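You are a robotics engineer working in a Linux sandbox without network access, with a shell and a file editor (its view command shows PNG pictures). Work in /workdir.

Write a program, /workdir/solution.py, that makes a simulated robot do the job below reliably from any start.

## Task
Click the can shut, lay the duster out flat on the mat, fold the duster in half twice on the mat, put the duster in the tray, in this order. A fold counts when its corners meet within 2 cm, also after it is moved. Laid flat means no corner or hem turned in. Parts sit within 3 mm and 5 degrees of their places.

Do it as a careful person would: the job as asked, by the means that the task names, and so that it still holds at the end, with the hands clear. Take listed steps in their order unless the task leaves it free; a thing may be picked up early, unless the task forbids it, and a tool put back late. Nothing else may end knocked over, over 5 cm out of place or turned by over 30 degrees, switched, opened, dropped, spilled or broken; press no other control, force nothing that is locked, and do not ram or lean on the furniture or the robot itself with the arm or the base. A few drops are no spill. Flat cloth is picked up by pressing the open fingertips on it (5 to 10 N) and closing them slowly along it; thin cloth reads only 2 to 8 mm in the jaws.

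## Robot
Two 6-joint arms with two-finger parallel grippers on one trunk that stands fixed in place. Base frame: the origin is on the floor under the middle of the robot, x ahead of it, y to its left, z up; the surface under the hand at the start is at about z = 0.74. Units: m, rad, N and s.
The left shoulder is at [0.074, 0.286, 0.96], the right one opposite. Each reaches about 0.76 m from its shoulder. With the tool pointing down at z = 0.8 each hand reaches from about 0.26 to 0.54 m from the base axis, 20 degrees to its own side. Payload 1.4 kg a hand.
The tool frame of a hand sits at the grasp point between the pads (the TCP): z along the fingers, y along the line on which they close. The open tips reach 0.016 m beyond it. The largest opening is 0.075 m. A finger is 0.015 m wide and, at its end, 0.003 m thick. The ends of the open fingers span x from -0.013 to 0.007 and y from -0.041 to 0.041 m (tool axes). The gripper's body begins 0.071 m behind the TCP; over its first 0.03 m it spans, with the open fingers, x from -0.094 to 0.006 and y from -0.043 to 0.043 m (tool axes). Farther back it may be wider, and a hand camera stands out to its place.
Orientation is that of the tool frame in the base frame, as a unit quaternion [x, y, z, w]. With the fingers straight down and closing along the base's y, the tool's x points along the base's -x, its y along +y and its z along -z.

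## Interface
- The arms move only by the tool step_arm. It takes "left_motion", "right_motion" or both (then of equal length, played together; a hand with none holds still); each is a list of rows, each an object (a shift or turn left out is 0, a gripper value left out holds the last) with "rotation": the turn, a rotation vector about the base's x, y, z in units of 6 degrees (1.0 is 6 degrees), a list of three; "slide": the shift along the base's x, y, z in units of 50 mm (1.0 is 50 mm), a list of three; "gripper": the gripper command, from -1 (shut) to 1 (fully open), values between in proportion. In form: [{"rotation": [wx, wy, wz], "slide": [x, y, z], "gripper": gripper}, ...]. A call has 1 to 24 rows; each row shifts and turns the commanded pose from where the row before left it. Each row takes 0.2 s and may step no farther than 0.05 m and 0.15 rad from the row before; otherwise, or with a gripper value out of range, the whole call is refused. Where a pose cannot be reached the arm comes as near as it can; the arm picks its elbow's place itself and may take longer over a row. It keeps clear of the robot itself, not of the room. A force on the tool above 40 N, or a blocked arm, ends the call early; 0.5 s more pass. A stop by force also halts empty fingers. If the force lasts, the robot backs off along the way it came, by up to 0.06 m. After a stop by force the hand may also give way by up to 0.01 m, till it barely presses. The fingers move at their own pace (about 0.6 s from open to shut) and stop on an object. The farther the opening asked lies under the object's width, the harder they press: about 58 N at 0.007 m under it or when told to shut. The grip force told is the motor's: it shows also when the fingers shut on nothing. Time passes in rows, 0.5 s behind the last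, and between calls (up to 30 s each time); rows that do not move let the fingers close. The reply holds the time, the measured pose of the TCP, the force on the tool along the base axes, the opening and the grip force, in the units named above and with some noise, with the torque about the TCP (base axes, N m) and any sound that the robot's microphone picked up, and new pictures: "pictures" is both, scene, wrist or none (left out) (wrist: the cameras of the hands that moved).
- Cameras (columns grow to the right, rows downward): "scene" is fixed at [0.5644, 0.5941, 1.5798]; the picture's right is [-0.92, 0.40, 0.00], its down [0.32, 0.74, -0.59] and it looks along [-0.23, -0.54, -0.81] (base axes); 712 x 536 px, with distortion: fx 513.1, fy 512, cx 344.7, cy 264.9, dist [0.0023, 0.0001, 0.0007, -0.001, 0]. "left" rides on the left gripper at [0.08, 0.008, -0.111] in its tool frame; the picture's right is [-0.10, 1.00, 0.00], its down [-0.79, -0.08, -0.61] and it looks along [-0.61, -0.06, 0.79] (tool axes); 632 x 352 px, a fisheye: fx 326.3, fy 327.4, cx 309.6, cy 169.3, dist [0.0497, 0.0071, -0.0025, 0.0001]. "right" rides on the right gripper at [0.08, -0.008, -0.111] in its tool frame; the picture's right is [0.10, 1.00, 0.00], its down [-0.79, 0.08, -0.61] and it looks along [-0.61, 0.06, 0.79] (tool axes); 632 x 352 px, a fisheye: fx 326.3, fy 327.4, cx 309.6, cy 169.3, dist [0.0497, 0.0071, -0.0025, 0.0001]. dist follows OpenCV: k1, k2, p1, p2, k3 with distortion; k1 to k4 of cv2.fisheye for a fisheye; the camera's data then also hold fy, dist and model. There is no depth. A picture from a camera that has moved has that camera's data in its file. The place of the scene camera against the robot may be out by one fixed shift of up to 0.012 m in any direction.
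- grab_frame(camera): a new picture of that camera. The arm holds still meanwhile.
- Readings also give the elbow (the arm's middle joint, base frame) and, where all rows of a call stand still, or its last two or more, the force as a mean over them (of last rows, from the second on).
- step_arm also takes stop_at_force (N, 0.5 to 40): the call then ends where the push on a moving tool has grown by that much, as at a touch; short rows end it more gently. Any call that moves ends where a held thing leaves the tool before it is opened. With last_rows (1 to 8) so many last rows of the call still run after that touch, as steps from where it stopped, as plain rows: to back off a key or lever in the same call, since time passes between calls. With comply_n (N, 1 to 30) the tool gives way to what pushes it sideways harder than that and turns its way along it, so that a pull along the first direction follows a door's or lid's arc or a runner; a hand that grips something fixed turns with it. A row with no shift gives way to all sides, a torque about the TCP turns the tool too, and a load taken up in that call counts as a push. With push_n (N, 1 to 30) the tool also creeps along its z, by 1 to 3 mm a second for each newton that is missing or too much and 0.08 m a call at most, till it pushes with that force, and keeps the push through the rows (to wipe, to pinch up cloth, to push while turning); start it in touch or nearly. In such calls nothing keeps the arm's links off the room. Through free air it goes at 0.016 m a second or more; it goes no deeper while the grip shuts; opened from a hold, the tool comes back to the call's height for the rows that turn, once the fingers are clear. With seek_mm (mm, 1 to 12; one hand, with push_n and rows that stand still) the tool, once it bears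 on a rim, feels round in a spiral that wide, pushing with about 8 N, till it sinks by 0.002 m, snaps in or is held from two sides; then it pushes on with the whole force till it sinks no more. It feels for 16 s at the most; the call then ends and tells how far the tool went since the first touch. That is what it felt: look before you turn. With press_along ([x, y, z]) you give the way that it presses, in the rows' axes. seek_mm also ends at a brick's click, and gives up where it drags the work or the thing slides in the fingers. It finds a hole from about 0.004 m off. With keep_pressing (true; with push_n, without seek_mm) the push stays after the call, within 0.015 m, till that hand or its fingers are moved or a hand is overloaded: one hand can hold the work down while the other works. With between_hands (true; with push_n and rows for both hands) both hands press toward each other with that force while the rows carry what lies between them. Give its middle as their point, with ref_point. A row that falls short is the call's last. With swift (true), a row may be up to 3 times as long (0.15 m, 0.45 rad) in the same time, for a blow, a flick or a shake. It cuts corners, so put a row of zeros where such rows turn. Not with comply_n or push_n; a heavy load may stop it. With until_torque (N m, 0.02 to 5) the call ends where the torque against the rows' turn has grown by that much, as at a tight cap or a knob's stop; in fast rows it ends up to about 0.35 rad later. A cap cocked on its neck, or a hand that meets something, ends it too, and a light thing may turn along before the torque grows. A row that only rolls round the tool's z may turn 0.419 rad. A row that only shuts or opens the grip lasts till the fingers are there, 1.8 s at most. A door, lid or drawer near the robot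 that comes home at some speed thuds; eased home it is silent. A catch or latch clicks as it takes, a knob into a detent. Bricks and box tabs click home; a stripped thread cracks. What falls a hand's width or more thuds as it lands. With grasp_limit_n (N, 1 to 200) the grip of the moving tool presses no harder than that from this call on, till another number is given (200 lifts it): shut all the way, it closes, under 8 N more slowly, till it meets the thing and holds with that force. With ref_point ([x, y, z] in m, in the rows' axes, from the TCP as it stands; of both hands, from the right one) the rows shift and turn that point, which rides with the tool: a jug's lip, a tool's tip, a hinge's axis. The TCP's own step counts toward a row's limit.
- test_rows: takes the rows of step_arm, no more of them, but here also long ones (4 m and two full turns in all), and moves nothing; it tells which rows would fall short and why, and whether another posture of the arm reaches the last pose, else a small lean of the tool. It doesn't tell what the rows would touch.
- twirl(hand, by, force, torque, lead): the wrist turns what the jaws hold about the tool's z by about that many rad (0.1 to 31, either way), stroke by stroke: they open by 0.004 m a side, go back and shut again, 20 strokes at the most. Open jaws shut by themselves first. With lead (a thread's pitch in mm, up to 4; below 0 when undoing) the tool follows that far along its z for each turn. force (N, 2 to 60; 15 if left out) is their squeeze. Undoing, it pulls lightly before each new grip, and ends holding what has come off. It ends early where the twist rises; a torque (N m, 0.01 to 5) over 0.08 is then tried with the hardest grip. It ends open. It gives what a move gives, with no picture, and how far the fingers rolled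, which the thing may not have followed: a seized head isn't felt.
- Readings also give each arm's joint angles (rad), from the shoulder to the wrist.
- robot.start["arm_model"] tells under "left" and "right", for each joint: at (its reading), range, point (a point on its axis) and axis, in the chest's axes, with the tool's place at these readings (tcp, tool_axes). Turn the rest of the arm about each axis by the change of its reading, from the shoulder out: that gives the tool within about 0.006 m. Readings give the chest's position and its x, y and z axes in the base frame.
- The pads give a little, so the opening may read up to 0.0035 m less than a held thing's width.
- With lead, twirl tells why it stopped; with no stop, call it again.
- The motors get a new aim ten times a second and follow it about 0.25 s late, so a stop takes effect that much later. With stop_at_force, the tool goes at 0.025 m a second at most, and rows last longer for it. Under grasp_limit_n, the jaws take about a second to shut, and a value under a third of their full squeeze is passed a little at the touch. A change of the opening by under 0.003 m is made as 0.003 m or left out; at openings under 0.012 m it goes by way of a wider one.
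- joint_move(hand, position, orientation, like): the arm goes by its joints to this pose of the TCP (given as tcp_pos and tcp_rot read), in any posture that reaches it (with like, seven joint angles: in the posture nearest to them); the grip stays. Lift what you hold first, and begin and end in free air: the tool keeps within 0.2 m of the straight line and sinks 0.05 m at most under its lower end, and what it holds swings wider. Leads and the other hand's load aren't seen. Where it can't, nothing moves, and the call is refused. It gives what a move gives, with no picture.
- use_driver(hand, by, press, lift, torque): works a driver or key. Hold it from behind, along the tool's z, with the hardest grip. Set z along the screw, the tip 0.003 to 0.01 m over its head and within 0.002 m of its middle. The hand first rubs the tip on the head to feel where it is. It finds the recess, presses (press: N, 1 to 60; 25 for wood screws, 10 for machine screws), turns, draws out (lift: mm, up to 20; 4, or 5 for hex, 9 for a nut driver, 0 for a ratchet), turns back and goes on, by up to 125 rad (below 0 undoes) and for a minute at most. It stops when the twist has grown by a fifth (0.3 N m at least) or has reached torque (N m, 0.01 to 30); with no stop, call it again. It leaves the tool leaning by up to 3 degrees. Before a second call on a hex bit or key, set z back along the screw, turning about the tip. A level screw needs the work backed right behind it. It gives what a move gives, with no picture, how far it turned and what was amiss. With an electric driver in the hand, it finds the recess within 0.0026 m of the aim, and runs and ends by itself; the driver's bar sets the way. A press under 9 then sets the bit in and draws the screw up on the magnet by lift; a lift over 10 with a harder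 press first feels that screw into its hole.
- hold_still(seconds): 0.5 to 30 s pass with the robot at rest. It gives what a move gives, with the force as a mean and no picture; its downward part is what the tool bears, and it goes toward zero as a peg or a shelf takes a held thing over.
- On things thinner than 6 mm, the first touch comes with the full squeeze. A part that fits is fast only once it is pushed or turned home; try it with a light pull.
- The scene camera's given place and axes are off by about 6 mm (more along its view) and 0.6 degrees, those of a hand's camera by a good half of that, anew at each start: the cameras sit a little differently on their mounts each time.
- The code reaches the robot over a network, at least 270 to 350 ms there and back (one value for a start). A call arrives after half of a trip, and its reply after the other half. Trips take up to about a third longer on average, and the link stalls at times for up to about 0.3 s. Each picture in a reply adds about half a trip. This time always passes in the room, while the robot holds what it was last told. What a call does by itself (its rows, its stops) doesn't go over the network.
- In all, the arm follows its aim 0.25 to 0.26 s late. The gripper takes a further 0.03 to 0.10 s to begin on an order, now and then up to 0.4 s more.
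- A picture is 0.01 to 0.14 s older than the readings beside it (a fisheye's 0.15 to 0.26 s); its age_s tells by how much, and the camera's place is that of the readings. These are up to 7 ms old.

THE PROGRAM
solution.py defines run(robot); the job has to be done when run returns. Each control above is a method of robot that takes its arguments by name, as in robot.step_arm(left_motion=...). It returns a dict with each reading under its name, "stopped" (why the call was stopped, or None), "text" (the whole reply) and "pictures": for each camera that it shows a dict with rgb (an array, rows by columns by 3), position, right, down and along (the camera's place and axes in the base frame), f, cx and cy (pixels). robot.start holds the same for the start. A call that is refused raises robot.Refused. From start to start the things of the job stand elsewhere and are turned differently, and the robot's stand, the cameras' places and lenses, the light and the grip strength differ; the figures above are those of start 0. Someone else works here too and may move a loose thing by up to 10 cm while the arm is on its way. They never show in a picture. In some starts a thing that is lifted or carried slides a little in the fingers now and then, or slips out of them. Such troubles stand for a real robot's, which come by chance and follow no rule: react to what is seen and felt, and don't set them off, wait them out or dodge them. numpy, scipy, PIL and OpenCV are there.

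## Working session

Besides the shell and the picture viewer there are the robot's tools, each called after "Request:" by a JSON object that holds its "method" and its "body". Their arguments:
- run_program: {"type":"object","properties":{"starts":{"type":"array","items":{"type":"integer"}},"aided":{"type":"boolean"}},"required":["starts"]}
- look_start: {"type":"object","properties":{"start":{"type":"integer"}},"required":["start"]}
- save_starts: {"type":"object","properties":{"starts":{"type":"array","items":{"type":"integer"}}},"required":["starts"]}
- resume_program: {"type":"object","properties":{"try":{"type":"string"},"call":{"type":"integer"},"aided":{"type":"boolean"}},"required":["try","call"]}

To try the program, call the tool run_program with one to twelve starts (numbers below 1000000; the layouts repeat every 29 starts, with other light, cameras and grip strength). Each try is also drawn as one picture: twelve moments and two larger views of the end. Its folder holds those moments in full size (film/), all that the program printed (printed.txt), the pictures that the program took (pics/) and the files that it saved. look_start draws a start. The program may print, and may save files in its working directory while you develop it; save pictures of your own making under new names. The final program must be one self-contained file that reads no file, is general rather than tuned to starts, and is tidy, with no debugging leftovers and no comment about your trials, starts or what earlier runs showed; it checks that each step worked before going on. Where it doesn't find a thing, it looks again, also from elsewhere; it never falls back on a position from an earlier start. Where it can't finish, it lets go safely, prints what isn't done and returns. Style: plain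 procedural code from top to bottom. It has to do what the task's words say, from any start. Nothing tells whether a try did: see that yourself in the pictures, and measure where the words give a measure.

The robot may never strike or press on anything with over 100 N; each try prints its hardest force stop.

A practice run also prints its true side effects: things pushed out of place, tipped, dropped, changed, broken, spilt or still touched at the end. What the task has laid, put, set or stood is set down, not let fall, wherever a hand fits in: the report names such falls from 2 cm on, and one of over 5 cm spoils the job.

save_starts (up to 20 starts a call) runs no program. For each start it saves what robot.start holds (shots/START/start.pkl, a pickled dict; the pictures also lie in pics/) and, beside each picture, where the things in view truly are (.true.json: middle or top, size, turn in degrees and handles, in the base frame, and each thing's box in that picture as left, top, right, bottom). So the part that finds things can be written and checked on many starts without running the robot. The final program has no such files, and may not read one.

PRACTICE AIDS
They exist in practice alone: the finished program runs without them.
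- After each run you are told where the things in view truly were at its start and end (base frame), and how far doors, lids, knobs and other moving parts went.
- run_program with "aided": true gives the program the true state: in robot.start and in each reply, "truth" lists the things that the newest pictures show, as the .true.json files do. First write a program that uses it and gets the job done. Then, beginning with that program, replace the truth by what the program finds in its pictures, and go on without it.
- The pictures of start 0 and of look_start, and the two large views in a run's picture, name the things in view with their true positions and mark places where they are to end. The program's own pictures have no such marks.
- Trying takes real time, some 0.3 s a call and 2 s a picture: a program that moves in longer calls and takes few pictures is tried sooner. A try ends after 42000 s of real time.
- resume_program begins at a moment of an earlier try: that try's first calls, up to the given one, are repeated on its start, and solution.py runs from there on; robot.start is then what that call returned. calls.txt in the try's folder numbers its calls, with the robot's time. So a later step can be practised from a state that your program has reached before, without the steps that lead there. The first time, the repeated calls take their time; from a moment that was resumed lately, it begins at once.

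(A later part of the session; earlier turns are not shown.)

```bash
cd /workdir/dev; cat cloth.py
```

```text
# ---------------------------------------------------------------- holding the duster

PRESS = {"push_n": 7, "press_along": [0, 0, -1]}
AWKWARD = 3.5
SPAN = 0.25


def obstacles(hand):
    """Posts on the can, the tray and the other hand."""
    other = OTHER[hand]
    return np.vstack([ring(S["can"], 0.03, 0.045), tray_posts(*S["tray"]), hand_points(*pose(other), opening(other))])


def facing(hand, xy, yaw, lean=0, width=0.04):
    """The cheapest way to stand on a point with the fingers facing about along yaw: its cost and the hand's turn."""
    p, posts, best = above(xy, 0.0), obstacles(hand), (np.inf, None)
    for off in (0, 15, -15, 30, -30, 45, -45):
        if abs(off) / 30 < best[0]:
            R = posed(hand, p, yaw + off, lean)[1]
            cost = (abs(off) / 30 + 4 * (1 + R[2, 2]) + 30 * max(0, 0.2 - margin(hand, p, R))
                    + 300 * max(0, 0.015 - clearance(hand_points(p, R, width), posts)))
            best = min(best, (cost, R), key=lambda choice: choice[0])
    return best


def hover(hand, xy, R, distance, width=0.04):
    """Look at a point from this far back along the fingers."""
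    back = above(xy, 0.0) - distance * R[:, 2] + 0.5 * max(0, distance - 0.06) * R[:, 0]
    travel({hand: reaching(hand, back, R)}, 0.1, {hand: width}, pictures="wrist")
    return hand_view(hand)


def pinch(hand, xy, R, width=0.04, level=0.008):
    """Press the open fingertips down, close them slowly and lift a little."""
    if not lower(hand, above(xy, level), R, widths={hand: width}):
        return False
    grip([hand], [width] * 5, **PRESS)
    shut([hand], 6, **PRESS)
    z = height(hand) #dbg
    move({hand: (above(aim(hand)[0], 0.02), R)}, 0.012, rest=1)
    print(" pinch %s yaw %.0f lean %.0f z %.1f o %.1f" % (hand, heading(R[:, 1]) - 90, np.degrees(np.arcsin(-R[2, 0])), z * 1000, opening(hand) * 1000)) #dbg
    return holding([hand]) and opening(hand) > 0.0008


def take_corner(hand, corner, bite, level=0.003, width=0.04):
    """Pinch a corner this far in from its tip, after a close look at it; a miss is followed by a deeper bite."""
    for deeper in (0, 0.004, 0.008):
        cost, R = facing(hand, corner["tip"], corner["inward"])
        if cost > AWKWARD:
            return False
        near = [c for c in corners_in(hover(hand, corner["tip"], R, 0.07, width), corner["tip"], 0.1, level)
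                if length(c["tip"] - corner["tip"]) < 0.035 and abs(wrap(c["inward"] - corner["inward"])) < 45]
        if not near:
            return False
        corner = min(near, key=lambda c: length(c["tip"] - corner["tip"]))
        S["bite"][hand] = bite + deeper
        if pinch(hand, corner["point"] + S["bite"][hand] * direction(corner["inward"]), R, width, level + 0.005):
            return True
    return False


def take_tip(hand, middle, tip):
    """Creep up on a tip that stands out of the heap till the fingers catch its very end."""
    outward = unit(tip - middle)
    for distance in (0.14, 0.06):
        cost, R = facing(hand, tip + 0.01 * outward, heading(-outward), 20)
        if cost > AWKWARD:
            return False
        border, sure = duster_border(hover(hand, tip, R, distance), tip, 0.12, 0.012)
        near = border[sure & (np.linalg.norm(border - tip, axis=1) < 0.3 * distance)]
        if not len(near):
            return False
        tip = near[np.argmax(near @ outward)]
    ahead = unit(-R[:2, 0])
    if not lower(hand, above(tip - 0.014 * ahead, 0.004), R):
        return False
    for k in range(9):
        if shut([hand]) and opening(hand) > 0.0008:
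            print(" crept", k, opening(hand)) #dbg
            return True
        grip([hand], [0.04])
        move({hand: (aim(hand)[0] + above(tip + (0.005 * k - 0.009) * ahead, 0.004) - pose(hand)[0], R)}, rest=1)
    return False


def sag(hand):
    """How far the hand hangs below its aim."""
    return max(-0.005, aim(hand)[0][2] - pose(hand)[0][2])


def sweep(start, face, span, stops, toe=35, **options):
    """Carry both hands side by side, level and turned toward each other, through stops: each a way ahead of the start and a height."""
    paths, last = {hand: [] for hand in HANDS}, {hand: aim(hand) for hand in HANDS}
    for ahead, level in stops:
        goals = {hand: reaching(hand, above(start + ahead * direction(face) + side * span / 2 * direction(face + 90),
                                            level + sag(hand)), tool(face - side * toe)) for hand, side in SIDE.items()}
        rows = max(len(line(hand, last[hand], goals[hand], 0.025)) for hand in HANDS)
        for hand in HANDS:
            paths[hand] += line(hand, last[hand], goals[hand], rows=rows)
        last = goals
    return play({hand: path + [None] * 2 for hand, path in paths.items()}, **options) and holding(HANDS)


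def carry(hand, start, way, yaw, stops, **options):
    """Take one hand through stops: each a way from the start and a height."""
    path, last = [], aim(hand)
    for ahead, level in stops:
        goal = reaching(hand, *posed(hand, above(start + ahead * way, level + sag(hand)), yaw))
        path, last = path + line(hand, last, goal, 0.018), goal
    return play({hand: path + [None] * 2}, **options)


def release(hands, width=0.016):
    grip(hands, [width] * 3)
    move({hand: reaching(hand, aim(hand)[0] - 0.06 * aim(hand)[1][:, 2], aim(hand)[1]) for hand in hands}, 0.015)


def pat(corners):
    """Press corners that curl up flat; each is given as its tip and the way inward."""
    spots = {hand: tip + 0.012 * direction(inward) for hand, (tip, inward) in corners.items()}
    turns = {hand: facing(hand, spots[hand], inward, width=0) for hand, (tip, inward) in corners.items()}
    hands = [hand for hand in corners if turns[hand][0] < AWKWARD]
    if hands:
        travel({hand: (above(spots[hand], 0.05), turns[hand][1]) for hand in hands}, 0.06, {hand: 0 for hand in hands})
        if settle({hand: above(spots[hand], 0.042) for hand in hands}, 0.004):
            for hand in hands:
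                grip([hand], [0] * 14, push_n=10, press_along=[0, 0, -1])
        shift(hands, 0.08 * UP, 0.02)


def set_down():
    """Lower what the hands still hold of the duster, let go of it and draw the hands back."""
    hands = [hand for hand in HANDS if holding([hand])]
    if hands:
        move({hand: reaching(hand, above(aim(hand)[0], 0.015 + sag(hand)), aim(hand)[1]) for hand in hands}, 0.025, rest=1)
        release(hands)
    park()


# ---------------------------------------------------------------- laying the duster flat

def near_edge():
    return max(S["mat"][0] - S["mat"][3] + 0.02, 0.245)


def between_hands():
    return (aim("left")[0] + aim("right")[0])[:2] / 2


def find_duster():
    """The duster's outline from the scene picture, or else from a hand's camera swept over the table."""
    centre = S["mat"][:2]
    view = look()
    can, score = find_disc(view, LID, S["can"], 0.15, 0.045)
    S["can"] = can if score > 0.35 else S["can"]
    border, sure = duster_border(view, centre + [0.02, 0], 0.48)
    for hand, spot in (("right", (0.03, -0.22)), ("left", (0, 0)), ("right", (0, -0.4)), ("left", (0, 0.3))):
        if area_of(border) > 0.08 and sure.mean() > 0.8:
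            break
        travel({hand: posed(hand, above(centre + spot, 0.32), 0, 10, 60)}, pictures="wrist")
        seen = duster_border(hand_view(hand), centre + spot, 0.3)
        border, sure = max((border, sure), seen, key=lambda found: area_of(found[0]))
        park([hand])
    return border, sure


def take_two(border, sure, bite):
    """Take two neighbouring corners of a duster that lies mostly open."""
    tips, choices = corners_of(border, sure), []
    for a in tips:
        for b in tips:
            face = heading(b["tip"] - a["tip"]) - 90
            if (0.235 < length(b["tip"] - a["tip"]) < 0.325 and abs(wrap(face)) < 50
                    and abs(wrap(a["inward"] - face - 45)) < 30 and abs(wrap(b["inward"] - face + 45)) < 30):
                costs = facing("right", a["tip"], a["inward"])[0], facing("left", b["tip"], b["inward"])[0]
                if max(costs) < AWKWARD:
                    choices.append((sum(costs) + 100 * (a["blunt"] + b["blunt"]) + (a["angle"] + b["angle"]) / 30, a, b))
    if not choices:
        return False
    _, a, b = min(choices, key=lambda choice: choice[0])
    return take_corner("right", a, bite) and take_corner("left", b, bite)


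def take_one(border, sure, attempt):
    """Take a corner that lies clear, or else a tip of the heap, or else its middle; gives the hand that holds it."""
    middle = border.mean(0)
    hand = min(HANDS, key=lambda hand: length(middle - shoulder(hand)[:2]) + 0.12 * SIDE[hand])
    corners = [(facing(h, c["tip"], c["inward"])[0] + (h != hand) - 10 * min(c["hems"]), h, c)
               for c in corners_of(border, sure) if c["clean"] and area_of(border) > 0.33 for h in HANDS]
    for _, h, corner in sorted(corners, key=lambda choice: choice[0])[:2]:
        if take_corner(h, corner, 0.01):
            return h
        park()
    R = posed(hand, above(middle, 0.1), heading(middle - shoulder(hand)[:2]), 10)[1]
    seen = duster_border(hover(hand, middle, R, 0.2, OPEN), middle, 0.19, 0.015)[0]
    if area_of(seen) < 0.08:
        return None
    middle = (seen.min(0) + seen.max(0)) / 2
    for turn in np.roll([-135, 180, -90, 135], -attempt)[:3]:
        if take_tip(hand, middle, seen[np.argmax(seen @ direction(turn * -SIDE[hand]))]):
            return hand
    cost, R = facing(hand, middle, heading(middle - shoulder(hand)[:2]))
    travel({hand: (above(middle, 0.08), R)}, 0.1, {hand: 0.04})
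    return hand if cost < AWKWARD and pinch(hand, middle, R, level=0.03) else None


def trail(hand, twist):
    """Let the duster hang from one hand, then draw it onto the mat so that its lowest corner trails flat; gives that corner."""
    side, other = SIDE[hand], OTHER[hand]
    start = np.array([S["mat"][0] / 2 + 0.19, np.clip(S["mat"][1] - 0.13 * side, -0.05, 0.28)])
    way, yaw = direction(100 * side), -side * (70 + twist)
    move({hand: reaching(hand, above(aim(hand)[0], max(0.2, height(hand))), aim(hand)[1])}, 0.03)
    move({hand: posed(hand, above((start + aim(hand)[0][:2]) / 2, 0.42), yaw, 30, 70)}, 0.03)
    move({hand: posed(hand, above(start, 0.43), yaw, 30, 70)}, 0.03, rest=4)
    report("hang") #dbg
    for along, level in ((0.0, 0.39), (0.1, 0.32), (0.31, 0.13)):
        move({hand: posed(hand, above(start + along * way, level), yaw, 20, 70)}, 0.025)
    if not holding([hand]):
        return None
    spot, held = start + 0.01 * way, pose(hand)[0][:2]
    tips = corners_in(hover(other, spot, posed(other, above(spot, 0.1), 80 * side)[1], 0.17, OPEN), spot, 0.19)
    return max(tips, key=lambda c: length(c["tip"] - held), default=None)


def find_neighbour(hand):
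    """With a corner in one hand, bring the next corner out onto the mat and take it with the other hand."""
    other, k = OTHER[hand], HANDS.index(hand)
    for twist, slack in ((0, 20), (30, 25), (-30, 30), (0, 30)):
        tail = trail(hand, twist)
        print(" tail", tail and (tail["tip"], round(tail["angle"]), tail["hems"], round(length(tail["tip"] - pose(hand)[0][:2]), 3))) #dbg
        if tail is None:
            return False
        if abs(tail["angle"] - 90) < slack and tail["blunt"] < 0.008 and min(tail["hems"]) > 0.03 and tail["hems"][k] > 0.05:
            break
        park([other])
    else:
        return False
    spot = tail["tip"] + 0.06 * tail["ways"][k]
    cost, R = facing(other, spot, heading(pose(hand)[0][:2] - spot))
    if cost > AWKWARD:
        return False
    travel({other: (above(spot, 0.04), R)}, 0.06, {other: 0.04})
    if not any(pinch(other, spot + bite * tail["ways"][1 - k], R) for bite in (0.01, 0.016)):
        return False
    start = np.array([near_edge(), S["mat"][1]])
    sweep(start, 0, 0.26, [(0.06, 0.2)], 60)
    sweep(start, 0, 0.3, [(0.0, 0.27)], 60)
    report("hang2") #dbg
    if not sweep(start, 0, 0.3, [(0.0, 0.24), (0.1, 0.17), (0.27, 0.05)], 50):
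        return False
    grip([other], [0.02, 0.04, 0.04])
    spot, held = start + [0.07, 0], pose(hand)[0][:2]
    tips = [c for c in corners_in(hover(other, spot, posed(other, above(spot, 0.1), 30 * SIDE[hand])[1], 0.16, OPEN), spot, 0.19)
            if c["clean"] and 0.2 < length(c["tip"] - held) < 0.31]
    print(" next", [(c["tip"], c["hems"], round(length(c["tip"] - held), 3)) for c in tips]); report("wedge") #dbg
    return bool(tips) and take_corner(other, min(tips, key=lambda c: c["tip"][0]), 0.008)


def lay_out(span):
    """Let the duster hang from two corners, then draw it flat onto the mat toward the robot."""
    start = np.array([max(S["mat"][0] - HEM / 2, 0.25), S["mat"][1] + 0.005])
    sweep(between_hands(), 0, span - 0.03, [(0.03, 0.15)])
    sweep(start, 0, span - 0.01, [(0.14, 0.34)])
    sweep(start, 0, span, [(0.28, 0.33)])
    report("hang3") #dbg
    sweep(start, 0, span, [(0.32, 0.28), (0.24, 0.2), (0.13, 0.085)])
    sweep(start, 0, span, [(0.06, 0.03), (0.0, 0.01)])


def touch(hand, xy, force):
    """Press the closed fingertips on a point of the duster."""
    outward = heading(xy - shoulder(hand)[:2])
    cost, R = facing(hand, xy, outward, width=0)
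    p, R = reaching(hand, above(xy, 0.0), R)
    if margin(hand, p, R) < 0.05 or clearance(hand_points(p, R, 0), obstacles(hand)) < 0.008:
        return False
    travel({hand: (p + 0.05 * UP, R)}, 0.07, {hand: 0})
    return settle({hand: p + 0.04 * UP}, 0.005) and shift([hand], -0.02 * UP, 0.01) and grip([hand], [0] * 9, **dict(PRESS, push_n=force))


def smooth(border, sure):
    """With one hand holding the duster down, stroke each corner outward with the other."""
    four = four_corners(border, sure)[0]
    if four is None:
        return
    middle = np.mean([c["tip"] for c in four], axis=0)
    for hand, corners in (("right", four[:2]), ("left", four[:1:-1])):
        other = OTHER[hand]
        if touch(other, middle + [0, 0.04 * SIDE[other]], 14):
            for corner in corners:
                way = unit(corner["tip"] - middle)
                if touch(hand, corner["tip"] - 0.06 * way, 4):
                    move({hand: reaching(hand, aim(hand)[0] + np.r_[0.085 * way, 0], aim(hand)[1])}, 0.008, **dict(PRESS, push_n=4))
                shift([hand], 0.06 * UP, 0.02)
                report("  stroked") #dbg
        shift([other], 0.06 * UP, 0.02)
        park([other])
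    park()


def lies_flat(border, sure, least):
    four, sides = four_corners(border, sure)
    print("flat? %.3f" % area_of(border), sides, four and [(round(c["angle"]), round(c["blunt"] * 1000)) for c in four], "%.3f" % beyond_mat(border)); report(" truly") #dbg
    return (area_of(border) > least and sides.min() > 0.93 * HEM * np.sqrt(least) + 0.004 and beyond_mat(border) < 0.006
            and all(c["blunt"] < 0.008 and c["angle"] < 112 for c in four))


def lay_flat():
    """Work the duster open till it lies flat on the mat; gives its outline, or None."""
    passes = 0
    for attempt in range(10):
        border, sure = find_duster()
        if not len(border):
            continue
        if lies_flat(border, sure, 0.94 - 0.015 * min(passes, 3)):
            return border, sure
        if area_of(border) > 0.6 and passes % 4 < 3 and take_two(border, sure, 0.004):
            passes += 1
            lay_out(SPAN)
        else:
            passes += passes % 4 == 3
            set_down()
            hand = take_one(*(find_duster() if area_of(border) > 0.6 else (border, sure)), attempt)
            if hand and find_neighbour(hand):
                lay_out(SPAN - 0.005)
        set_down()
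    return None
```

```bash
cd /workdir/dev; cat see.py fold.py
```

```text
# ---------------------------------------------------------------- seeing the duster

HEM = 0.297
STEP = 0.002


def covered(view):
    """The pixels that the robot itself fills."""
    log = view["log"]
    mask = tidy((np.ptp(log, axis=2) < 0.22) & (log.max(2) < 4.3), 5).astype(np.uint8)
    if view["name"] == "scene":
        return mask
    points = project(view, hand_points(*to_true(view["name"], view["pivot"], view["tool"]), view["opening"]))
    fingers = points[:30].reshape(5, 2, 3, 2)
    for part in (fingers[:, 0], fingers[:, 1], fingers[4]):
        cv2.fillConvexPoly(mask, cv2.convexHull(part.reshape(-1, 2).astype(np.int32)), 1)
    return cv2.dilate(mask, np.ones((9, 9), np.uint8))


def duster_borders(view, centre, half, level=0.003):
    """The outlines of the duster's visible parts, largest first: points anticlockwise in even steps, and which are not hidden."""
    cell = 0.0015 if half > 0.2 else 0.001
    grid, log, seen = overhead(view, centre, half, level, cell)
    hidden = ~seen | (overhead(dict(view, log=covered(view)), centre, half, level, cell)[1] > 0)
    hidden[[0, -1]] = hidden[:, [0, -1]] = True
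    hidden = cv2.dilate(hidden.astype(np.uint8), np.ones((5, 5), np.uint8)) > 0
    borders = []
    for part in blobs(tidy(colour(log, "yellow") & seen), 0.0005 / cell ** 2):
        columns, rows = max(cv2.findContours(part.astype(np.uint8), cv2.RETR_EXTERNAL, cv2.CHAIN_APPROX_NONE)[0], key=len)[:, 0].T
        points = sum(np.roll(grid[rows, columns], k, axis=0) for k in (-1, 0, 1)) / 3
        walked = np.r_[0, np.cumsum(np.linalg.norm(np.diff(points, axis=0), axis=1))]
        picks = np.searchsorted(walked, np.arange(0, walked[-1], STEP))
        if cv2.contourArea(points.astype(np.float32), True) < 0:
            picks = picks[::-1]
        borders.append((points[picks], ~hidden[rows, columns][picks]))
    return borders


def duster_border(view, centre, half, level=0.003):
    return (duster_borders(view, centre, half, level) or [(np.zeros((0, 2)), np.zeros(0, bool))])[0]


def hem_from(border, sure, start, way):
    """The straight stretch of outline that leaves a point: a point on it, its direction and its length."""
    found = border[start], unit(border[(start + 10 * way) % len(border)] - border[start]), 0.0
    for reach in (0.025, 0.04, 0.06, 0.08, 0.12, 0.16, 0.2, 0.25):
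        picks = (start + way * np.arange(4, int(reach / STEP))) % len(border)
        middle = border[picks].mean(0)
        along, across = np.linalg.svd(border[picks] - middle, full_matrices=False)[2]
        if not sure[picks].all() or np.abs((border[picks] - middle) @ across).max() > 0.002 + 0.025 * reach:
            break
        found = (middle, along * np.sign(along @ found[1]), reach) if reach < 0.1 else found[:2] + (reach,)
    return found


def corners_of(border, sure):
    """The outline's tips. Ways and hems are the directions and straight lengths to the right and left, seen from outside."""
    ahead, behind = np.roll(border, -10, axis=0) - border, np.roll(border, 10, axis=0) - border
    angles = np.degrees(np.arctan2(behind[:, 1], behind[:, 0]) - np.arctan2(ahead[:, 1], ahead[:, 0])) % 360
    sharpest = np.min([np.roll(angles, k) for k in range(-7, 8)], axis=0) if len(border) else angles
    corners = []
    for i in np.nonzero((angles == sharpest) & (angles < 140) & sure)[0]:
        (a, right, hem_a), (b, left, hem_b) = hem_from(border, sure, i, 1), hem_from(border, sure, i, -1)
        angle, tip = (heading(left) - heading(right)) % 360, border[i]
        if 60 < angle < 120 and min(hem_a, hem_b) > 0:
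            tip = a + right * np.linalg.solve(np.c_[right, -left], b - a)[0]
        blunt = np.linalg.norm(border - tip, axis=1).min()
        corners.append({"tip": tip, "point": border[i], "angle": angle, "inward": heading(right) + angle / 2, "ways": (right, left),
                        "hems": (hem_a, hem_b), "blunt": blunt, "clean": abs(angle - 90) < 15 and min(hem_a, hem_b) > 0.03 and blunt < 0.008})
    return corners


def corners_in(view, centre, half, level=0.003):
    return [corner for part in duster_borders(view, centre, half, level) for corner in corners_of(*part)]


def area_of(border):
    """An outline's area as a share of the whole duster's."""
    return cv2.contourArea(border.astype(np.float32)) / HEM ** 2 if len(border) else 0.0


def four_corners(border, sure, face=0.0):
    """The outline's tips toward near right, far right, far left and near left, and the sides that end at them."""
    tips = corners_of(border, sure)
    if len(tips) < 4:
        return None, np.zeros(4)
    four = [max(tips, key=lambda c: c["tip"] @ direction(face + a)) for a in (-135, -45, 45, 135)]
    return four, np.array([length(four[k]["tip"] - four[k - 1]["tip"]) for k in range(4)])


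def beyond_mat(border):
    """How far an outline reaches over the mat's edge."""
    x, y, turn, a, b = S["mat"]
    return float((np.abs((border - [x, y]) @ rot([0, 0, turn])[:2, :2]) - [a, b]).max())


# ---------------------------------------------------------------- folding


def lower_corner(view, hand, face):
    """The corner of the lower layer on this hand's side, or None."""
    side, held = SIDE[hand], on_plane(view, project(view, pose(hand)[0]))[0]
    tips = [c for c in corners_in(view, pose(hand)[0][:2], 0.11) if abs(wrap(c["inward"] - face + 45 * side)) < 30
            and 60 < c["angle"] < 125 and min(c["hems"]) > 0.02 and length(c["point"] - held) > 0.022]
    print(" lower", hand, [(c["tip"], round(c["angle"]), round(c["blunt"] * 1000)) for c in tips]) #dbg
    return min(tips, key=lambda c: c["tip"] @ direction(face - 45 * side))["tip"] if tips else None


def fold_once(border, sure):
    """Hang the duster from two corners, lay its lower half on the mat and bring the held corners back onto the other two."""
    if not take_two(border, sure, 0.004):
        return False
    start, face = np.array([max(0.305, S["mat"][0] - S["mat"][3] + 0.035), S["mat"][1] + 0.008]), 0.0
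    sweep(between_hands(), face, SPAN, [(0.06, 0.15), (0.08, 0.31)])
    sweep(start, face, SPAN, [(-0.03, 0.31)])
    pairs("hang") #dbg
    sweep(start, face, SPAN, [(-0.035, 0.26), (0.045, 0.19), (0.215, 0.09), (0.14, 0.075)])
    tips = {hand: None for hand in HANDS}
    for ahead in (0.08, 0.05, 0.02):
        if not sweep(start, face, SPAN, [(ahead, 0.04)], pictures="wrist"):
            return False
        seen = views()
        for hand in HANDS:
            tip = lower_corner(seen[hand], hand, face)
            tips[hand] = tips[hand] if tip is None else tip
        if all(tip is not None for tip in tips.values()):
            break
    else:
        return False
    pairs("back") #dbg
    face = heading(tips["left"] - tips["right"]) - 90
    inward = {hand: face - 45 * side for hand, side in SIDE.items()}
    spots = {hand: tips[hand] + (S["bite"][hand] + 0.002) * direction(inward[hand]) for hand in HANDS}
    middle = (spots["left"] + spots["right"]) / 2
    sweep(middle, face, SPAN, [(0.012, 0.03)])
    settle({hand: above(middle + side * SPAN / 2 * direction(face + 90), 0.012) for hand, side in SIDE.items()}, 0.003, 2)
    pairs("down") #dbg
    settle({hand: above(spots[hand], 0.008) for hand in HANDS}, 0.003, 2)
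    show("over"); pairs("over") #dbg
    release(HANDS)
    pairs("released") #dbg
    pat({hand: (tips[hand], inward[hand]) for hand in HANDS})
    return True


def find_strip():
    """The middles of the right and left ends of the duster, if it lies folded once on the mat."""
    border, sure = find_duster()
    four, sides = four_corners(border, sure)
    print("strip? %.3f" % area_of(border), sides, four and [(round(c["angle"]), round(c["blunt"] * 1000)) for c in four]); pairs(" truly") #dbg
    if not (0.44 < area_of(border) < 0.54 and sides[::2].min() > 0.265 and np.abs(sides[1::2] - HEM / 2).max() < 0.018 and beyond_mat(border) < 0.01):
        return None
    return (four[0]["tip"] + four[1]["tip"]) / 2, (four[2]["tip"] + four[3]["tip"]) / 2


def find_end(spot, inward, yaw):
    """Look at an end of the folded duster from above; gives its right and left corners, seen from outside, or None."""
    view = hover("left", spot - 0.035 * direction(yaw), posed("left", above(spot, 0.1), yaw)[1], 0.13, OPEN)
    ends = []
    for side in (-1, 1):
        near = spot + side * HEM / 4 * direction(inward + 90)
        tips = [c["tip"] for c in corners_in(view, spot, 0.14, 0.004) if abs(wrap(c["inward"] - inward + 45 * side)) < 30
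                and 55 < c["angle"] < 125 and max(c["hems"]) > 0.02 and length(c["tip"] - near) < 0.03]
        ends.append(min(tips, key=lambda tip: tip @ direction(inward - 45 * side), default=near))
    print(" end", ends) #dbg
    return ends


def scoop(hand, spot, inward, yaw, wide, tilt):
    """With one finger on the mat before an edge and one on the cloth, push all layers up between the two."""
    way, drop = direction(inward), wide / 2 * np.radians(tilt)
    start, slant = spot + (wide / 2 - 0.008) * way, rot(-np.radians(tilt) * np.r_[direction(inward + 90), 0])
    R = easiest(hand, above(start, 0), (slant @ tool(yaw, lean) for lean in range(0, 40, 3)))[1]
    travel({hand: (above(start - 0.004 * way, 0.05), R)}, 0.06, {hand: wide})
    if not lower(hand, above(start, 0.008 + drop), R):
        return False
    grip([hand], [wide] * 5, **PRESS)
    for width in (2 / 3 * wide, wide / 3, 0):
        behind = (start - pose(hand)[0][:2]) @ way
        move({hand: (aim(hand)[0] + np.r_[behind * way, -drop / 3], R)}, 0.004, {hand: width}, rest=2, **PRESS)
    shut([hand], 1)
    print(" scoop %.1f z %.1f o %.1f" % ((pose(hand)[0][:2] - spot) @ way * 1000, height(hand) * 1000, opening(hand) * 1000)) #dbg
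    return holding([hand])


def fold_again(right, left):
    """Take the strip's right end by its middle, carry it over onto the left end and stroke its hem out."""
    hand, face = "left", heading(left - right)
    (d, c), (b, a) = find_end(left, face + 180, face - 90), find_end(right, face, face - 90)
    inward, onward = heading(a - b) - 90, heading(d - c) - 90
    if not scoop(hand, (a + b) / 2, inward, inward - 90, 0.07, 6):
        return False
    start = pose(hand)[0][:2]
    end = d + (start - a) @ unit(b - a) * unit(c - d)
    way, far, half = unit(end - start), length(end - start), HEM / 2
    carry(hand, start, way, inward - 90, [(0.02, 0.05)], pictures="wrist")
    pairs("lifted") #dbg
    carry(hand, start, way, onward - 90, [(0.07, 0.08), (0.11, 0.085), (far - 0.1, 0.07)])
    short = 0.075
    for _ in range(4):
        shift([hand], above(end - short * way, 0.028) - pose(hand)[0], 0.012, rest=2, pictures="wrist")
        border, sure = duster_border(hand_view(hand), end - half * way, 0.12, 0.008)
        crease = border[sure & (np.abs((border - end) @ direction(onward + 90)) < 0.05)]
        spare = ((end - crease) @ way).max() - half if len(crease) else 0.0
        short = (end - pose(hand)[0][:2]) @ way
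        print(" spare %.1f short %.1f z %.1f" % (spare * 1000, short * 1000, height(hand) * 1000)); pairs("coming") #dbg
        if spare < 0.003 or short < 0.015:
            break
        short = max(0.01, short - 1.5 * spare)
    if not holding([hand]):
        return False
    grip([hand], [0.03] * 4)
    shift([hand], np.r_[0.04 * way, 0.01], 0.01)
    pairs("open") #dbg
    pat({hand: (d, onward - 135)})
    return True


def find_square():
    """The corner where the duster's four corners lie, if it lies folded twice on the mat."""
    border, sure = find_duster()
    four, sides = four_corners(border, sure)
    print("square? %.3f" % area_of(border), sides, four and [(round(c["angle"]), round(c["blunt"] * 1000)) for c in four]); pairs(" truly") #dbg
    return four if 0.21 < area_of(border) < 0.3 and np.abs(sides - HEM / 2).max() < 0.025 else None


def find_corner(hand, tip, inward, level):
    """A closer look at the corner where the four layers end."""
    view = hover(hand, tip + 0.02 * direction(inward), posed(hand, above(tip, 0.1), inward + 45)[1], 0.12, OPEN)
    tips = [c["tip"] for c in corners_in(view, tip, 0.14, level) if length(c["tip"] - tip) < 0.04 and abs(wrap(c["inward"] - inward)) < 40]
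    return min(tips, key=lambda found: found @ direction(inward), default=tip)


def stow(four):
    """Scoop up the folded duster next to its corners, let it hang and draw it into the tray."""
    hand, (middle, turn) = "left", S["tray"]
    tips = np.array([c["tip"] for c in four])
    face = heading(tips[1] + tips[2] - tips[0] - tips[3])
    spot, inward = tips[3] + 0.03 * direction(face), face - 90
    border, sure = duster_border(hover(hand, spot, posed(hand, above(spot, 0.1), face)[1], 0.12, 0.07), spot, 0.1, 0.008)
    edge = (border - spot)[sure & (np.abs((border - spot) @ direction(face)) < 0.015)] @ direction(inward)
    spot = spot + np.clip(edge.min() if len(edge) else 0.0, -0.015, 0.015) * direction(inward)
    if not scoop(hand, spot, inward, face, 0.07, 10):
        return False
    pairs("scooped") #dbg
    start, way = pose(hand)[0][:2], direction(face - 60)
    carry(hand, start, way, face, [(0.015, 0.05)], pictures="wrist")
    carry(hand, start, way, face, [(0.06, 0.125), (0.11, 0.22)], pictures="wrist")
    pairs("lifted") #dbg
    face = wrap(turn, 90)
    way = direction(face - 60)
    middle = middle - 0.012 * direction(face + 90)
    carry(hand, middle, way, face, [(0.0, 0.23), (0.085, 0.22)], pictures="wrist")
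    carry(hand, middle, way, face, [(0.085, 0.19), (0.035, 0.135), (-0.025, 0.075)], pictures="wrist")
    carry(hand, middle, way, face, [(-0.063, 0.028)], pictures="wrist")
    pairs("down") #dbg
    grip([hand], [0.03] * 4)
    shift([hand], np.r_[0.02 * direction(face + 90), 0.025], 0.01)
    pairs("open") #dbg
    tip = find_corner(hand, middle + HEM / 8 ** 0.5 * direction(face + 135), face - 45, 0.018)
    print(" corner", tip) #dbg
    pat({hand: (tip, face - 45)})
    return True
```

```bash
cd /workdir/dev; cat things.py can.py tray.py dbg.py e31.py e32.py mk.sh
```

```text
# ---------------------------------------------------------------- finding things

CAN = {"colour": "yellow", "radius": 0.0255, "height": 0.038}
LID = {"colour": "greenish", "radius": 0.0285, "height": 0.012}
TRAY_SIDE, TRAY_HEIGHT = 0.225, 0.03


def ring_mean(image, inner, outer):
    steps = np.arange(-int(outer), int(outer) + 1)
    far = np.hypot(*np.meshgrid(steps, steps))
    kernel = ((far >= inner) & (far <= outer)).astype(np.float32)
    return cv2.filter2D(image.astype(np.float32), -1, kernel / kernel.sum())


def find_disc(view, disc, centre, reach, level=None):
    """The middle of a round top within reach of a point, and how much of its rim shows (0 to 1)."""
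    cell = 0.002 if reach > 0.2 else 0.001 if reach > 0.03 else 0.0005
    level, place = level or disc["height"], camera_pose(view)[0]
    grid, log, seen = overhead(view, centre, reach + disc["radius"] + 0.02, level, cell)
    log = cv2.GaussianBlur(log, (0, 0), 0.8)
    toward, drop = (place[:2] - centre[:2]) / cell, disc["height"] / (place[2] - TABLE - level + disc["height"])
    gx, gy = (cv2.Sobel(log, -1, *order) / (8000 * cell) for order in ((0, 1), (1, 0)))
    radius, score = disc["radius"] / cell, np.zeros(seen.shape, np.float32)
    for angle in range(0, 180, 6):
        c, s = direction(angle)
        edge = np.linalg.norm(c * gx + s * gy, axis=2) - np.linalg.norm(c * gy - s * gx, axis=2)
        edge = (np.clip(edge, 0, None) / (np.abs(edge) + 0.04) * seen).astype(np.float32)
        for spoke in (radius * direction(angle), -radius * direction(angle)):
            foot = reach < 0.03 and (toward - spoke) @ spoke > 0
            rims = [(spoke, 0.4), (spoke + drop * (toward - spoke), 0.6)] if foot else [(spoke, 1.0)]
            for (x, y), weight in rims:
                score += weight / 60 * cv2.warpAffine(edge, np.float32([[1, 0, -y], [0, 1, -x]]), edge.shape)
    paint = colour(log, disc["colour"]) & seen
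    score *= (ring_mean(paint, 0, 0.85 * radius) > 0.45) & (np.linalg.norm(grid - centre[:2], axis=2) < reach)
    if disc is CAN:
        score *= 1 - ring_mean(paint, 1.15 * radius, 1.35 * radius)
    best = np.unravel_index(score.argmax(), score.shape)
    near = np.clip(score - 0.85 * score[best], 0, None) * (np.linalg.norm(grid - grid[best], axis=2) < 0.005) + 1e-12
    return np.tensordot(near, grid, 2) / near.sum(), float(score[best])


def find_tray(view):
    """The tray's middle and turn, or None if the view does not show all of it."""
    cell, centre = 0.002, S["mat"][:2] + [0, 0.25]
    grid, foot, _ = overhead(view, centre, 0.36, 0.002, cell)
    _, rim, seen = overhead(view, centre, 0.36, TRAY_HEIGHT, cell)
    for part in blobs(tidy(colour(foot, "blue") & colour(rim, "blue") & seen), 0.01 / cell ** 2):
        middle, size, turn = cv2.minAreaRect(grid[part].astype(np.float32))
        if np.abs(np.array(size) - TRAY_SIDE).max() < 0.022:
            return np.array(middle), wrap(turn, 90)
    return None


def ring(centre, radius, top):
    return np.array([above(centre + radius * direction(a), top) for a in range(0, 360, 15)])


def clutter(view, centre, reach):
    """Posts on the coloured things that lie round a point."""
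    grid, log, seen = overhead(view, centre, reach, 0.005, 0.003)
    mask = tidy((np.ptp(log, axis=2) > 0.45) & (log.max(2) > 4) & ~colour(log, "green") & seen, 2)
    return np.c_[grid[mask], np.where(colour(log, "yellow")[mask], TABLE + 0.06, TABLE + 0.03)][::2]


def hand_view(hand):
    return views()[hand] if hand in S["reply"].get("pictures", {}) else look(hand)


def search(disc, hand):
    """Find a disc in the scene picture, or else by sweeping the hand's camera over the table."""
    centre = S["mat"][:2] + [0, -0.2]
    xy, score = find_disc(look(), disc, centre, 0.4)
    for spot in centre + [(-0.08, -0.05), (0.06, -0.05), (-0.08, -0.25), (0.0, 0.12)]:
        if score > 0.35:
            break
        travel({hand: posed(hand, above(spot, 0.24), 0)}, pictures="wrist")
        xy, score = find_disc(hand_view(hand), disc, spot, 0.22)
    return xy if score > 0.35 else None


def search_tray():
    """Find the tray in the scene picture, or else from high above with the left hand's camera."""
    tray = find_tray(look())
    for dx, dy in ((0.0, 0.3), (-0.06, 0.25), (0.06, 0.35)):
        if tray is None:
            travel({"left": posed("left", above(S["mat"][:2] + [dx + 0.03, dy], 0.36), 0, 10)}, pictures="wrist")
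            tray = find_tray(hand_view("left"))
    return tray


def tray_posts(middle, turn):
    along = np.linspace(-1, 1, 21)[:, None]
    return np.array([above(xy, TRAY_HEIGHT) for a in turn + np.arange(0, 360, 90)
                     for xy in middle + TRAY_SIDE / 2 * (direction(a) + along * direction(a + 90))])


# ---------------------------------------------------------------- the can

def stance(hand, places, width, posts, leans=(0, -5, 5, -10, 10, -15, 15, 20)):
    """The turn at each of these places, and one lean for all, that is easy to reach and clear of the posts."""
    def best_turn(p, lean):
        outward = heading(p - shoulder(hand))
        return min((abs(off) / 90 + 30 * max(0, 0.2 - margin(hand, p, tool(outward + off, lean)))
                    + 150 * max(0, 0.025 - clearance(hand_points(p, tool(outward + off, lean), width), posts)), outward + off)
                   for off in range(-90, 91, 15))

    options = {lean: [best_turn(p, lean) for p in places] for lean in leans}
    lean = min(leans, key=lambda lean: abs(lean) / 20 + sum(cost for cost, _ in options[lean]))
    return [tool(yaw, lean) for _, yaw in options[lean]], lean


def take_lid(hand, lid, level, can):
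    """Grip the lid, which lies at this height; gives the hand's lean, or None."""
    places, posts = [above(lid, level + 0.002), above(can, 0.032)], np.zeros((0, 3))
    for distance, reach in ((0.12, 0.13), (0.04, 0.025)):
        (R, _), lean = stance(hand, places, OPEN, posts)
        travel({hand: (places[0] - distance * R[:, 2], R)}, 0.1, {hand: OPEN}, pictures="wrist")
        view = hand_view(hand)
        lid, score = find_disc(view, LID, lid, reach, level + LID["height"])
        if score < 0.35:
            return None
        places[0] = above(lid, level + 0.002)
        if level == 0:
            posts = clutter(view, lid, 0.12)
    spot = places[0] + 0.004 * R[:, 0] * [1, 1, 0]
    if lower(hand, spot, R):
        S["lid_level"] = height(hand) - level
        grip([hand], [0], grasp_limit_n=24)
    return lean if 0.05 < opening(hand) < 0.064 else None


def seat_lid(hand, can, lean):
    """Carry the lid to the can and feel it down over the rim; gives the can's place, or None."""
    aside, level, width = 0.075, 0.085, 6
    for _ in range(6):
        (R,), _ = stance(hand, [above(can, 0.032)], 0.06, np.zeros((0, 3)), [lean])
        side = R[:, 1] * np.sign(R[:, 1] @ (S["lid_from"][0] - above(can, 0.04)))
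        travel({hand: (above(can, 0.04) + aside * side - (level - 0.04) * R[:, 2] - 0.015 * R[:, 0], R)}, 0.085, pictures="wrist")
        view, tip = hand_view(hand), pose(hand)[0][:2]
        lid, rim = find_disc(view, LID, tip, 0.02, height(hand) + LID["height"] - S["lid_level"])
        if rim < 0.3 or opening(hand) < 0.05:
            return None
        seen, rim = find_disc(view, CAN, can, 0.13)
        print("can", seen, rim, lid - tip) #dbg
        ready = rim > 0.35 and length(seen - can) < 0.025 and aside > 0
        can, aside, level = (seen, 0.075, 0.085) if rim > 0.35 else (can, 0.0, 0.18)
        if ready:
            spot = tip + find_disc(view, CAN, can, 0.01)[0] - lid
            travel({hand: (above(spot, 0.056), R)}, 0.085)
            settle({hand: above(spot, 0.047)}, 0.0012, 4)
            grip([hand], [0] * 8, push_n=8, seek_mm=width, press_along=[0, 0, -1])
            show("seek", [hand]) #dbg
            if height(hand) - S["lid_level"] < 0.035 or width > 8:
                return can
            width += 2
    return None


def put_lid_down(hand):
    """Set a lid that is still in the hand back on the table, and open the hand."""
    if opening(hand) > 0.02 and opening(hand) < 0.07:
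        travel({hand: (S["lid_from"][0] + 0.02 * UP, S["lid_from"][1])}, 0.085)
        shift([hand], -0.025 * UP, 0.005, stop_at_force=5)
    grip([hand], [OPEN] * 2, grasp_limit_n=200)


def press_lid(hand, can):
    """Press on the lid with the fingertips; gives where it lies and the height of its top, or None."""
    R = aim(hand)[1]
    move({hand: (above(can, 0.04) - 0.045 * R[:, 2], R)}, 0.02, rest=2, pictures="wrist")
    lid, score = find_disc(hand_view(hand), LID, can, 0.025, 0.045)
    if score < 0.35:
        return None
    for off in (0.004, -0.006):
        if "snap" in S["heard"] or "click" in S["heard"]:
            break
        spot = lid + off * R[:2, 0]
        move({hand: (above(spot, 0.065), R)}, 0.02, {hand: 0.02}, rest=2)
        settle({hand: above(spot, 0.056)})
        grip([hand], [0.02] * 14, push_n=30, press_along=[0, 0, -1])
        S["lid_top"] = height(hand)
        show("press", [hand]) #dbg
        move({hand: (above(aim(hand)[0], 0.09), R)}, 0.012, rest=1)
        travel({hand: aim(hand)}, 0.05)
    return lid


def close_can():
    hand, lid, level = "right", None, 0.0
    for _ in range(6):
        if level == 0:
            park()
            can, lid = search(CAN, hand), search(LID, hand)
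            if can is None or lid is None:
                continue
        lean = take_lid(hand, lid, level, can)
        S["lid_from"], S["heard"], level = pose(hand), "", 0.0
        can = None if lean is None else seat_lid(hand, can, lean)
        if can is None:
            put_lid_down(hand)
            continue
        grip([hand], [OPEN] * 2, grasp_limit_n=200)
        lid = press_lid(hand, can)
        if "snap" in S["heard"] or "click" in S["heard"]:
            S["can"] = can
            return True
        if lid is not None:
            level = S["lid_top"] - LID["height"]
    return False


# ---------------------------------------------------------------- the tray

def wall_grip(tray, wall, along, flip, lean):
    """The hand's pose on one of the tray's walls."""
    middle, turn = tray
    xy = middle + (TRAY_SIDE / 2 - 0.003) * direction(turn + wall) + along * direction(turn + wall + 90)
    return above(xy, 0.013), tool(turn + wall + flip, lean)


def slide_tray(tray, goal, posts):
    """Slide the tray by one wall; gives the hand's poses at the start and the end, or None."""
    hand = "left"
    goal = goal[0], tray[1] + wrap(goal[1] - tray[1], 90)

    def cost(choice):
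        poses = [wall_grip(place, *choice) for place in (tray, goal)]
        return (abs(choice[1]) * 10 + abs(choice[3]) / 20 + 30 * max(0, 0.3 - min(margin(hand, *p) for p in poses))
                + sum(abs(wrap(heading(-R[:, 0]) - heading(p - shoulder(hand)))) / 180 for p, R in poses)
                + 150 * max(0, 0.03 - min(clearance(hand_points(*p, 0.045), posts) for p in poses)))

    choice = min(((wall, along, flip, lean) for wall in (0, 90, 180, 270) for along in (-0.06, 0, 0.06)
                  for flip in (-90, 90) for lean in (0, 10, 20)), key=cost)
    p, R = wall_grip(tray, *choice)
    travel({hand: (p + 0.035 * UP, R)}, widths={hand: 0.045})
    settle({hand: p + 0.03 * UP}, 0.004)
    if not (shift([hand], -0.028 * UP, 0.005, stop_at_force=8) and settle({hand: p}, 0.003)):
        return None
    grip([hand], [0], grasp_limit_n=25)
    if not 0.0015 < opening(hand) < 0.012:
        return None
    before, off = pose(hand), aim(hand)[0] - pose(hand)[0]
    rows = int(max(length(goal[0] - tray[0]) / 0.015, abs(goal[1] - tray[1]) / 4)) + 1
    path = [wall_grip((tray[0] + t * (goal[0] - tray[0]), tray[1] + t * (goal[1] - tray[1])), *choice) for t in np.arange(1, rows + 1) / rows]
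    play({hand: [(q + off * UP, Q) for q, Q in path] + [None] * 2})
    settle({hand: path[-1][0]}, 0.004, 1)
    return before, pose(hand)


def move_tray(goal, posts, tolerance):
    """Bring the tray to a place, looking after each slide. The place that it came from is kept."""
    slid = None
    for attempt in range(5):
        tray = search_tray()
        if tray is None:
            park()
            continue
        if slid and "tray_home" not in S:
            (p0, R0), (p1, R1) = slid
            back = R0 @ R1.T
            S["tray_home"] = p0[:2] + back[:2, :2] @ (tray[0] - p1[:2]), tray[1] + heading(back[:, 0])
        S["tray"], place = tray, goal(tray)
        if length(place[0] - tray[0]) < tolerance and abs(wrap(place[1] - tray[1], 90)) < 6:
            return True
        if attempt < 4:
            slid = slide_tray(tray, place, posts)
            grip(["left"], [0.045] * 2, grasp_limit_n=200)
            shift(["left"], 0.06 * UP, 0.02)
            park()
    return False


def clear_mat():
    """Slide the tray off the mat, to its left."""
    x, y, turn, _, half = S["mat"]
    return move_tray(lambda tray: (np.array([np.clip(tray[0][0], x - 0.05, 0.5), y + half + 0.145]), np.degrees(turn)), np.zeros((0, 3)), 0.015)
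import time, pickle, os
np.set_printoptions(precision=3, suppress=True, linewidth=170)
T0 = time.time()
def truth(name="duster"):
    for cam in ("scene", "right", "left"):
        r = [t for t in S["robot"].grab_frame(camera=cam)["truth"] if t["name"] == name]
        if r: return r[0]
    return {"centre": None}
def frame():
    m = np.array([t for t in S["robot"].start["truth"] if t["name"] == "mat"][0]["top"]) if "off" not in S else None
    if m is not None: S["off"] = m
    return lambda p: np.r_[S["mat"][:2], 0] + (np.array(p) - S["off"] * [1, 1, 0]) @ rot([0, 0, S["mat"][2]]).T
def cloth(tag=""):
    t = truth(); c = frame()(t["own_corners"])
    d = [round(float(np.linalg.norm(c[i] - c[j])), 3) for i, j in [(0, 1), (1, 2), (2, 3), (3, 0), (0, 2), (1, 3)]]
    print("%.0f" % S["reply"]["time"], tag, c.round(3).tolist(), t["lies_open"], t["top_z"], d)
    return c
def show(tag, hands=HANDS):
    r = S["reply"]
    print("%.0f %s" % (r["time"], tag), *["%s p%s aim%s f%s o%.4f" % (h[0], pose(h)[0], aim(h)[0], r[h + "_wrist_force"], r[h + "_opening"]) for h in hands], (r["stopped"] or "")[24:90])
def keep():
    pickle.dump({k: v for k, v in S.items() if k not in ("robot", "reply")}, open("state.pkl", "wb"))
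def restore(robot, name):
    begin(robot); a = S["aim"]
    S.update(pickle.load(open("/workdir/runs/%s/state.pkl" % name, "rb"))); S["aim"] = a
def both(x,yc,w,h,yaw=25,step=0.025,least=15,**o):
    move({hd: posed(hd,above((x,yc+w/2*SIDE[hd]),h),-yaw*SIDE[hd],least,65) for hd in HANDS},step,**o)
def note(tag):
    c = frame()(truth()["own_corners"]); 
    print("%.0f"%S["reply"]["time"], tag, (c*100).round(0).astype(int).tolist(), *["%s%s %.1f"%(h[0],(pose(h)[0]*100).round(0).astype(int).tolist(),opening(h)*1000) for h in HANDS if opening(h)<0.03])
    return c
def dists(c): return [round(length(c[i]-c[j])*100) for i,j in [(0,1),(1,2),(2,3),(3,0),(0,2),(1,3)]]
def startno(): return int(os.getcwd().split('start')[-1])
def true_corners(): return frame()(truth()['own_corners'])
def report(tag):
    t=truth(); c=frame()(t['own_corners']); print(tag,'open %.2f top %.3f'%(t['lies_open'],t['top_z']),dists(c)); return c,frame()(t['centre']),t['lies_open']
import sys
_play=play
def play(paths,widths=None,**o):
    ok=_play(paths,widths,**o); r=S['reply']; f=sys._getframe(1); names=[]
    while f and len(names)<3:
        if f.f_code.co_name not in ('move','shift','grip','<genexpr>'): names.append(f.f_code.co_name)
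        f=f.f_back
    with open('log.txt','a') as out:
        print('%.0f'%r['time'],'<'.join(names[:2]),*['%s %s d%s y%.0f p%.0f r%.1f f%s o%.1f'%(h[0],np.round((pose(h)[0]-TABLE*UP)*1000).astype(int),np.round((aim(h)[0]-pose(h)[0])*1000).astype(int),heading(pose(h)[1][:,1])-90,np.degrees(np.arcsin(-pose(h)[1][2,0])),np.degrees(np.arcsin(pose(h)[1][2,1])),np.round(r[h+'_wrist_force']).astype(int),opening(h)*1000) for h in paths],'STOP '+r['stopped'][:110] if r['stopped'] else '',r.get('heard') or '',*[l[:150] for l in r['text'].split('\n') if not l.startswith(('left_','right_','left joints','right joints','time','chest','stopped','heard')) and 'picture' not in l and l.strip()],file=out)
    return ok
def pairs(tag):
    t=truth(); c=frame()(t['own_corners']); print(tag,'open %.2f top %.3f'%(t['lies_open'],t['top_z']),((c-TABLE*UP)*1000).round().astype(int).tolist(),[round(length(c[i]-c[j])*1000) for i,j in [(0,1),(1,2),(2,3),(3,0),(0,2),(1,3)]]); return c
import builtins
def print(*a,file=None):
    if file is not None: return builtins.print(*a,file=file)
    with open('notes.txt','a') as out: builtins.print(*a,file=out)
def mark(tag):
    print('== %s t=%.0f'%(tag,S['reply']['time'])); keep()
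def run(robot):
    begin(robot); survey(); frame()
    ok=close_can(); mark('can %s'%ok)
    if not ok: return
    park(); clear_mat(); mark('tray')
    flat=lay_flat(); mark('flat %s'%bool(flat))
    if flat and fold_once(*flat):
        set_down(); mark('once'); ends=find_strip()
        if ends and fold_again(*ends):
            set_down(); mark('twice'); c=find_square()
            if c and stow(c):
                set_down(); mark('stowed'); pairs('stowed')
                if 'tray_home' in S: print(move_tray(lambda t:S['tray_home'],np.zeros((0,3)),0.015))
    set_down(); pairs('end'); keep()
def mark(tag):
    print('== %s t=%.0f'%(tag,S['reply']['time'])); keep()
def snap(tag):
    h='left'; travel({h: posed(h, above(S['mat'][:2]+[0.03,0],0.27),0,22,60)},pictures='wrist'); park([h]); print(tag,'pic',S['reply']['time']); report(tag)
def run(robot):
    begin(robot); survey(); frame(); span=(0.262,0.28)[startno()%2]; print('span',span)
    ok=close_can(); mark('can %s'%ok)
    if not ok: return
    park(); clear_mat(); mark('tray')
    for attempt in range(2):
        hand=take_one(*find_duster(),attempt)
        ok=hand and find_neighbour(hand)
        if ok: lay_out(span-0.01)
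        set_down()
        if ok: break
    else: return
    for k in range(2):
        if k:
            if not take_two(*find_duster(),0.004): break
            lay_out(span); set_down()
        mark('laid'); snap('LAID'); smooth(*find_duster()); snap('SMOOTH'); mark('smooth')
#!/bin/bash
cd /workdir/dev; cat "$@" > ../solution.py; python3 - <<'P'
import ast,builtins,collections
src=open('/workdir/solution.py').read(); t=ast.parse(src)
c=collections.Counter(n.name for n in t.body if isinstance(n,ast.FunctionDef))
print('dups',[k for k,v in c.items() if v>1])
g={}; exec(src,g)
import symtable
def walk(s):
    for y in s.get_symbols():
        if y.is_global() and y.is_referenced() and y.get_name() not in g and not hasattr(builtins,y.get_name()): print('undefined',y.get_name(),'in',s.get_name())
        if s.get_type()=='function' and y.is_local() and y.get_name() in c: print('shadow',y.get_name(),'in',s.get_name())
    for k in s.get_children(): walk(k)
walk(symtable.symtable(src,'s','exec'))
P
```

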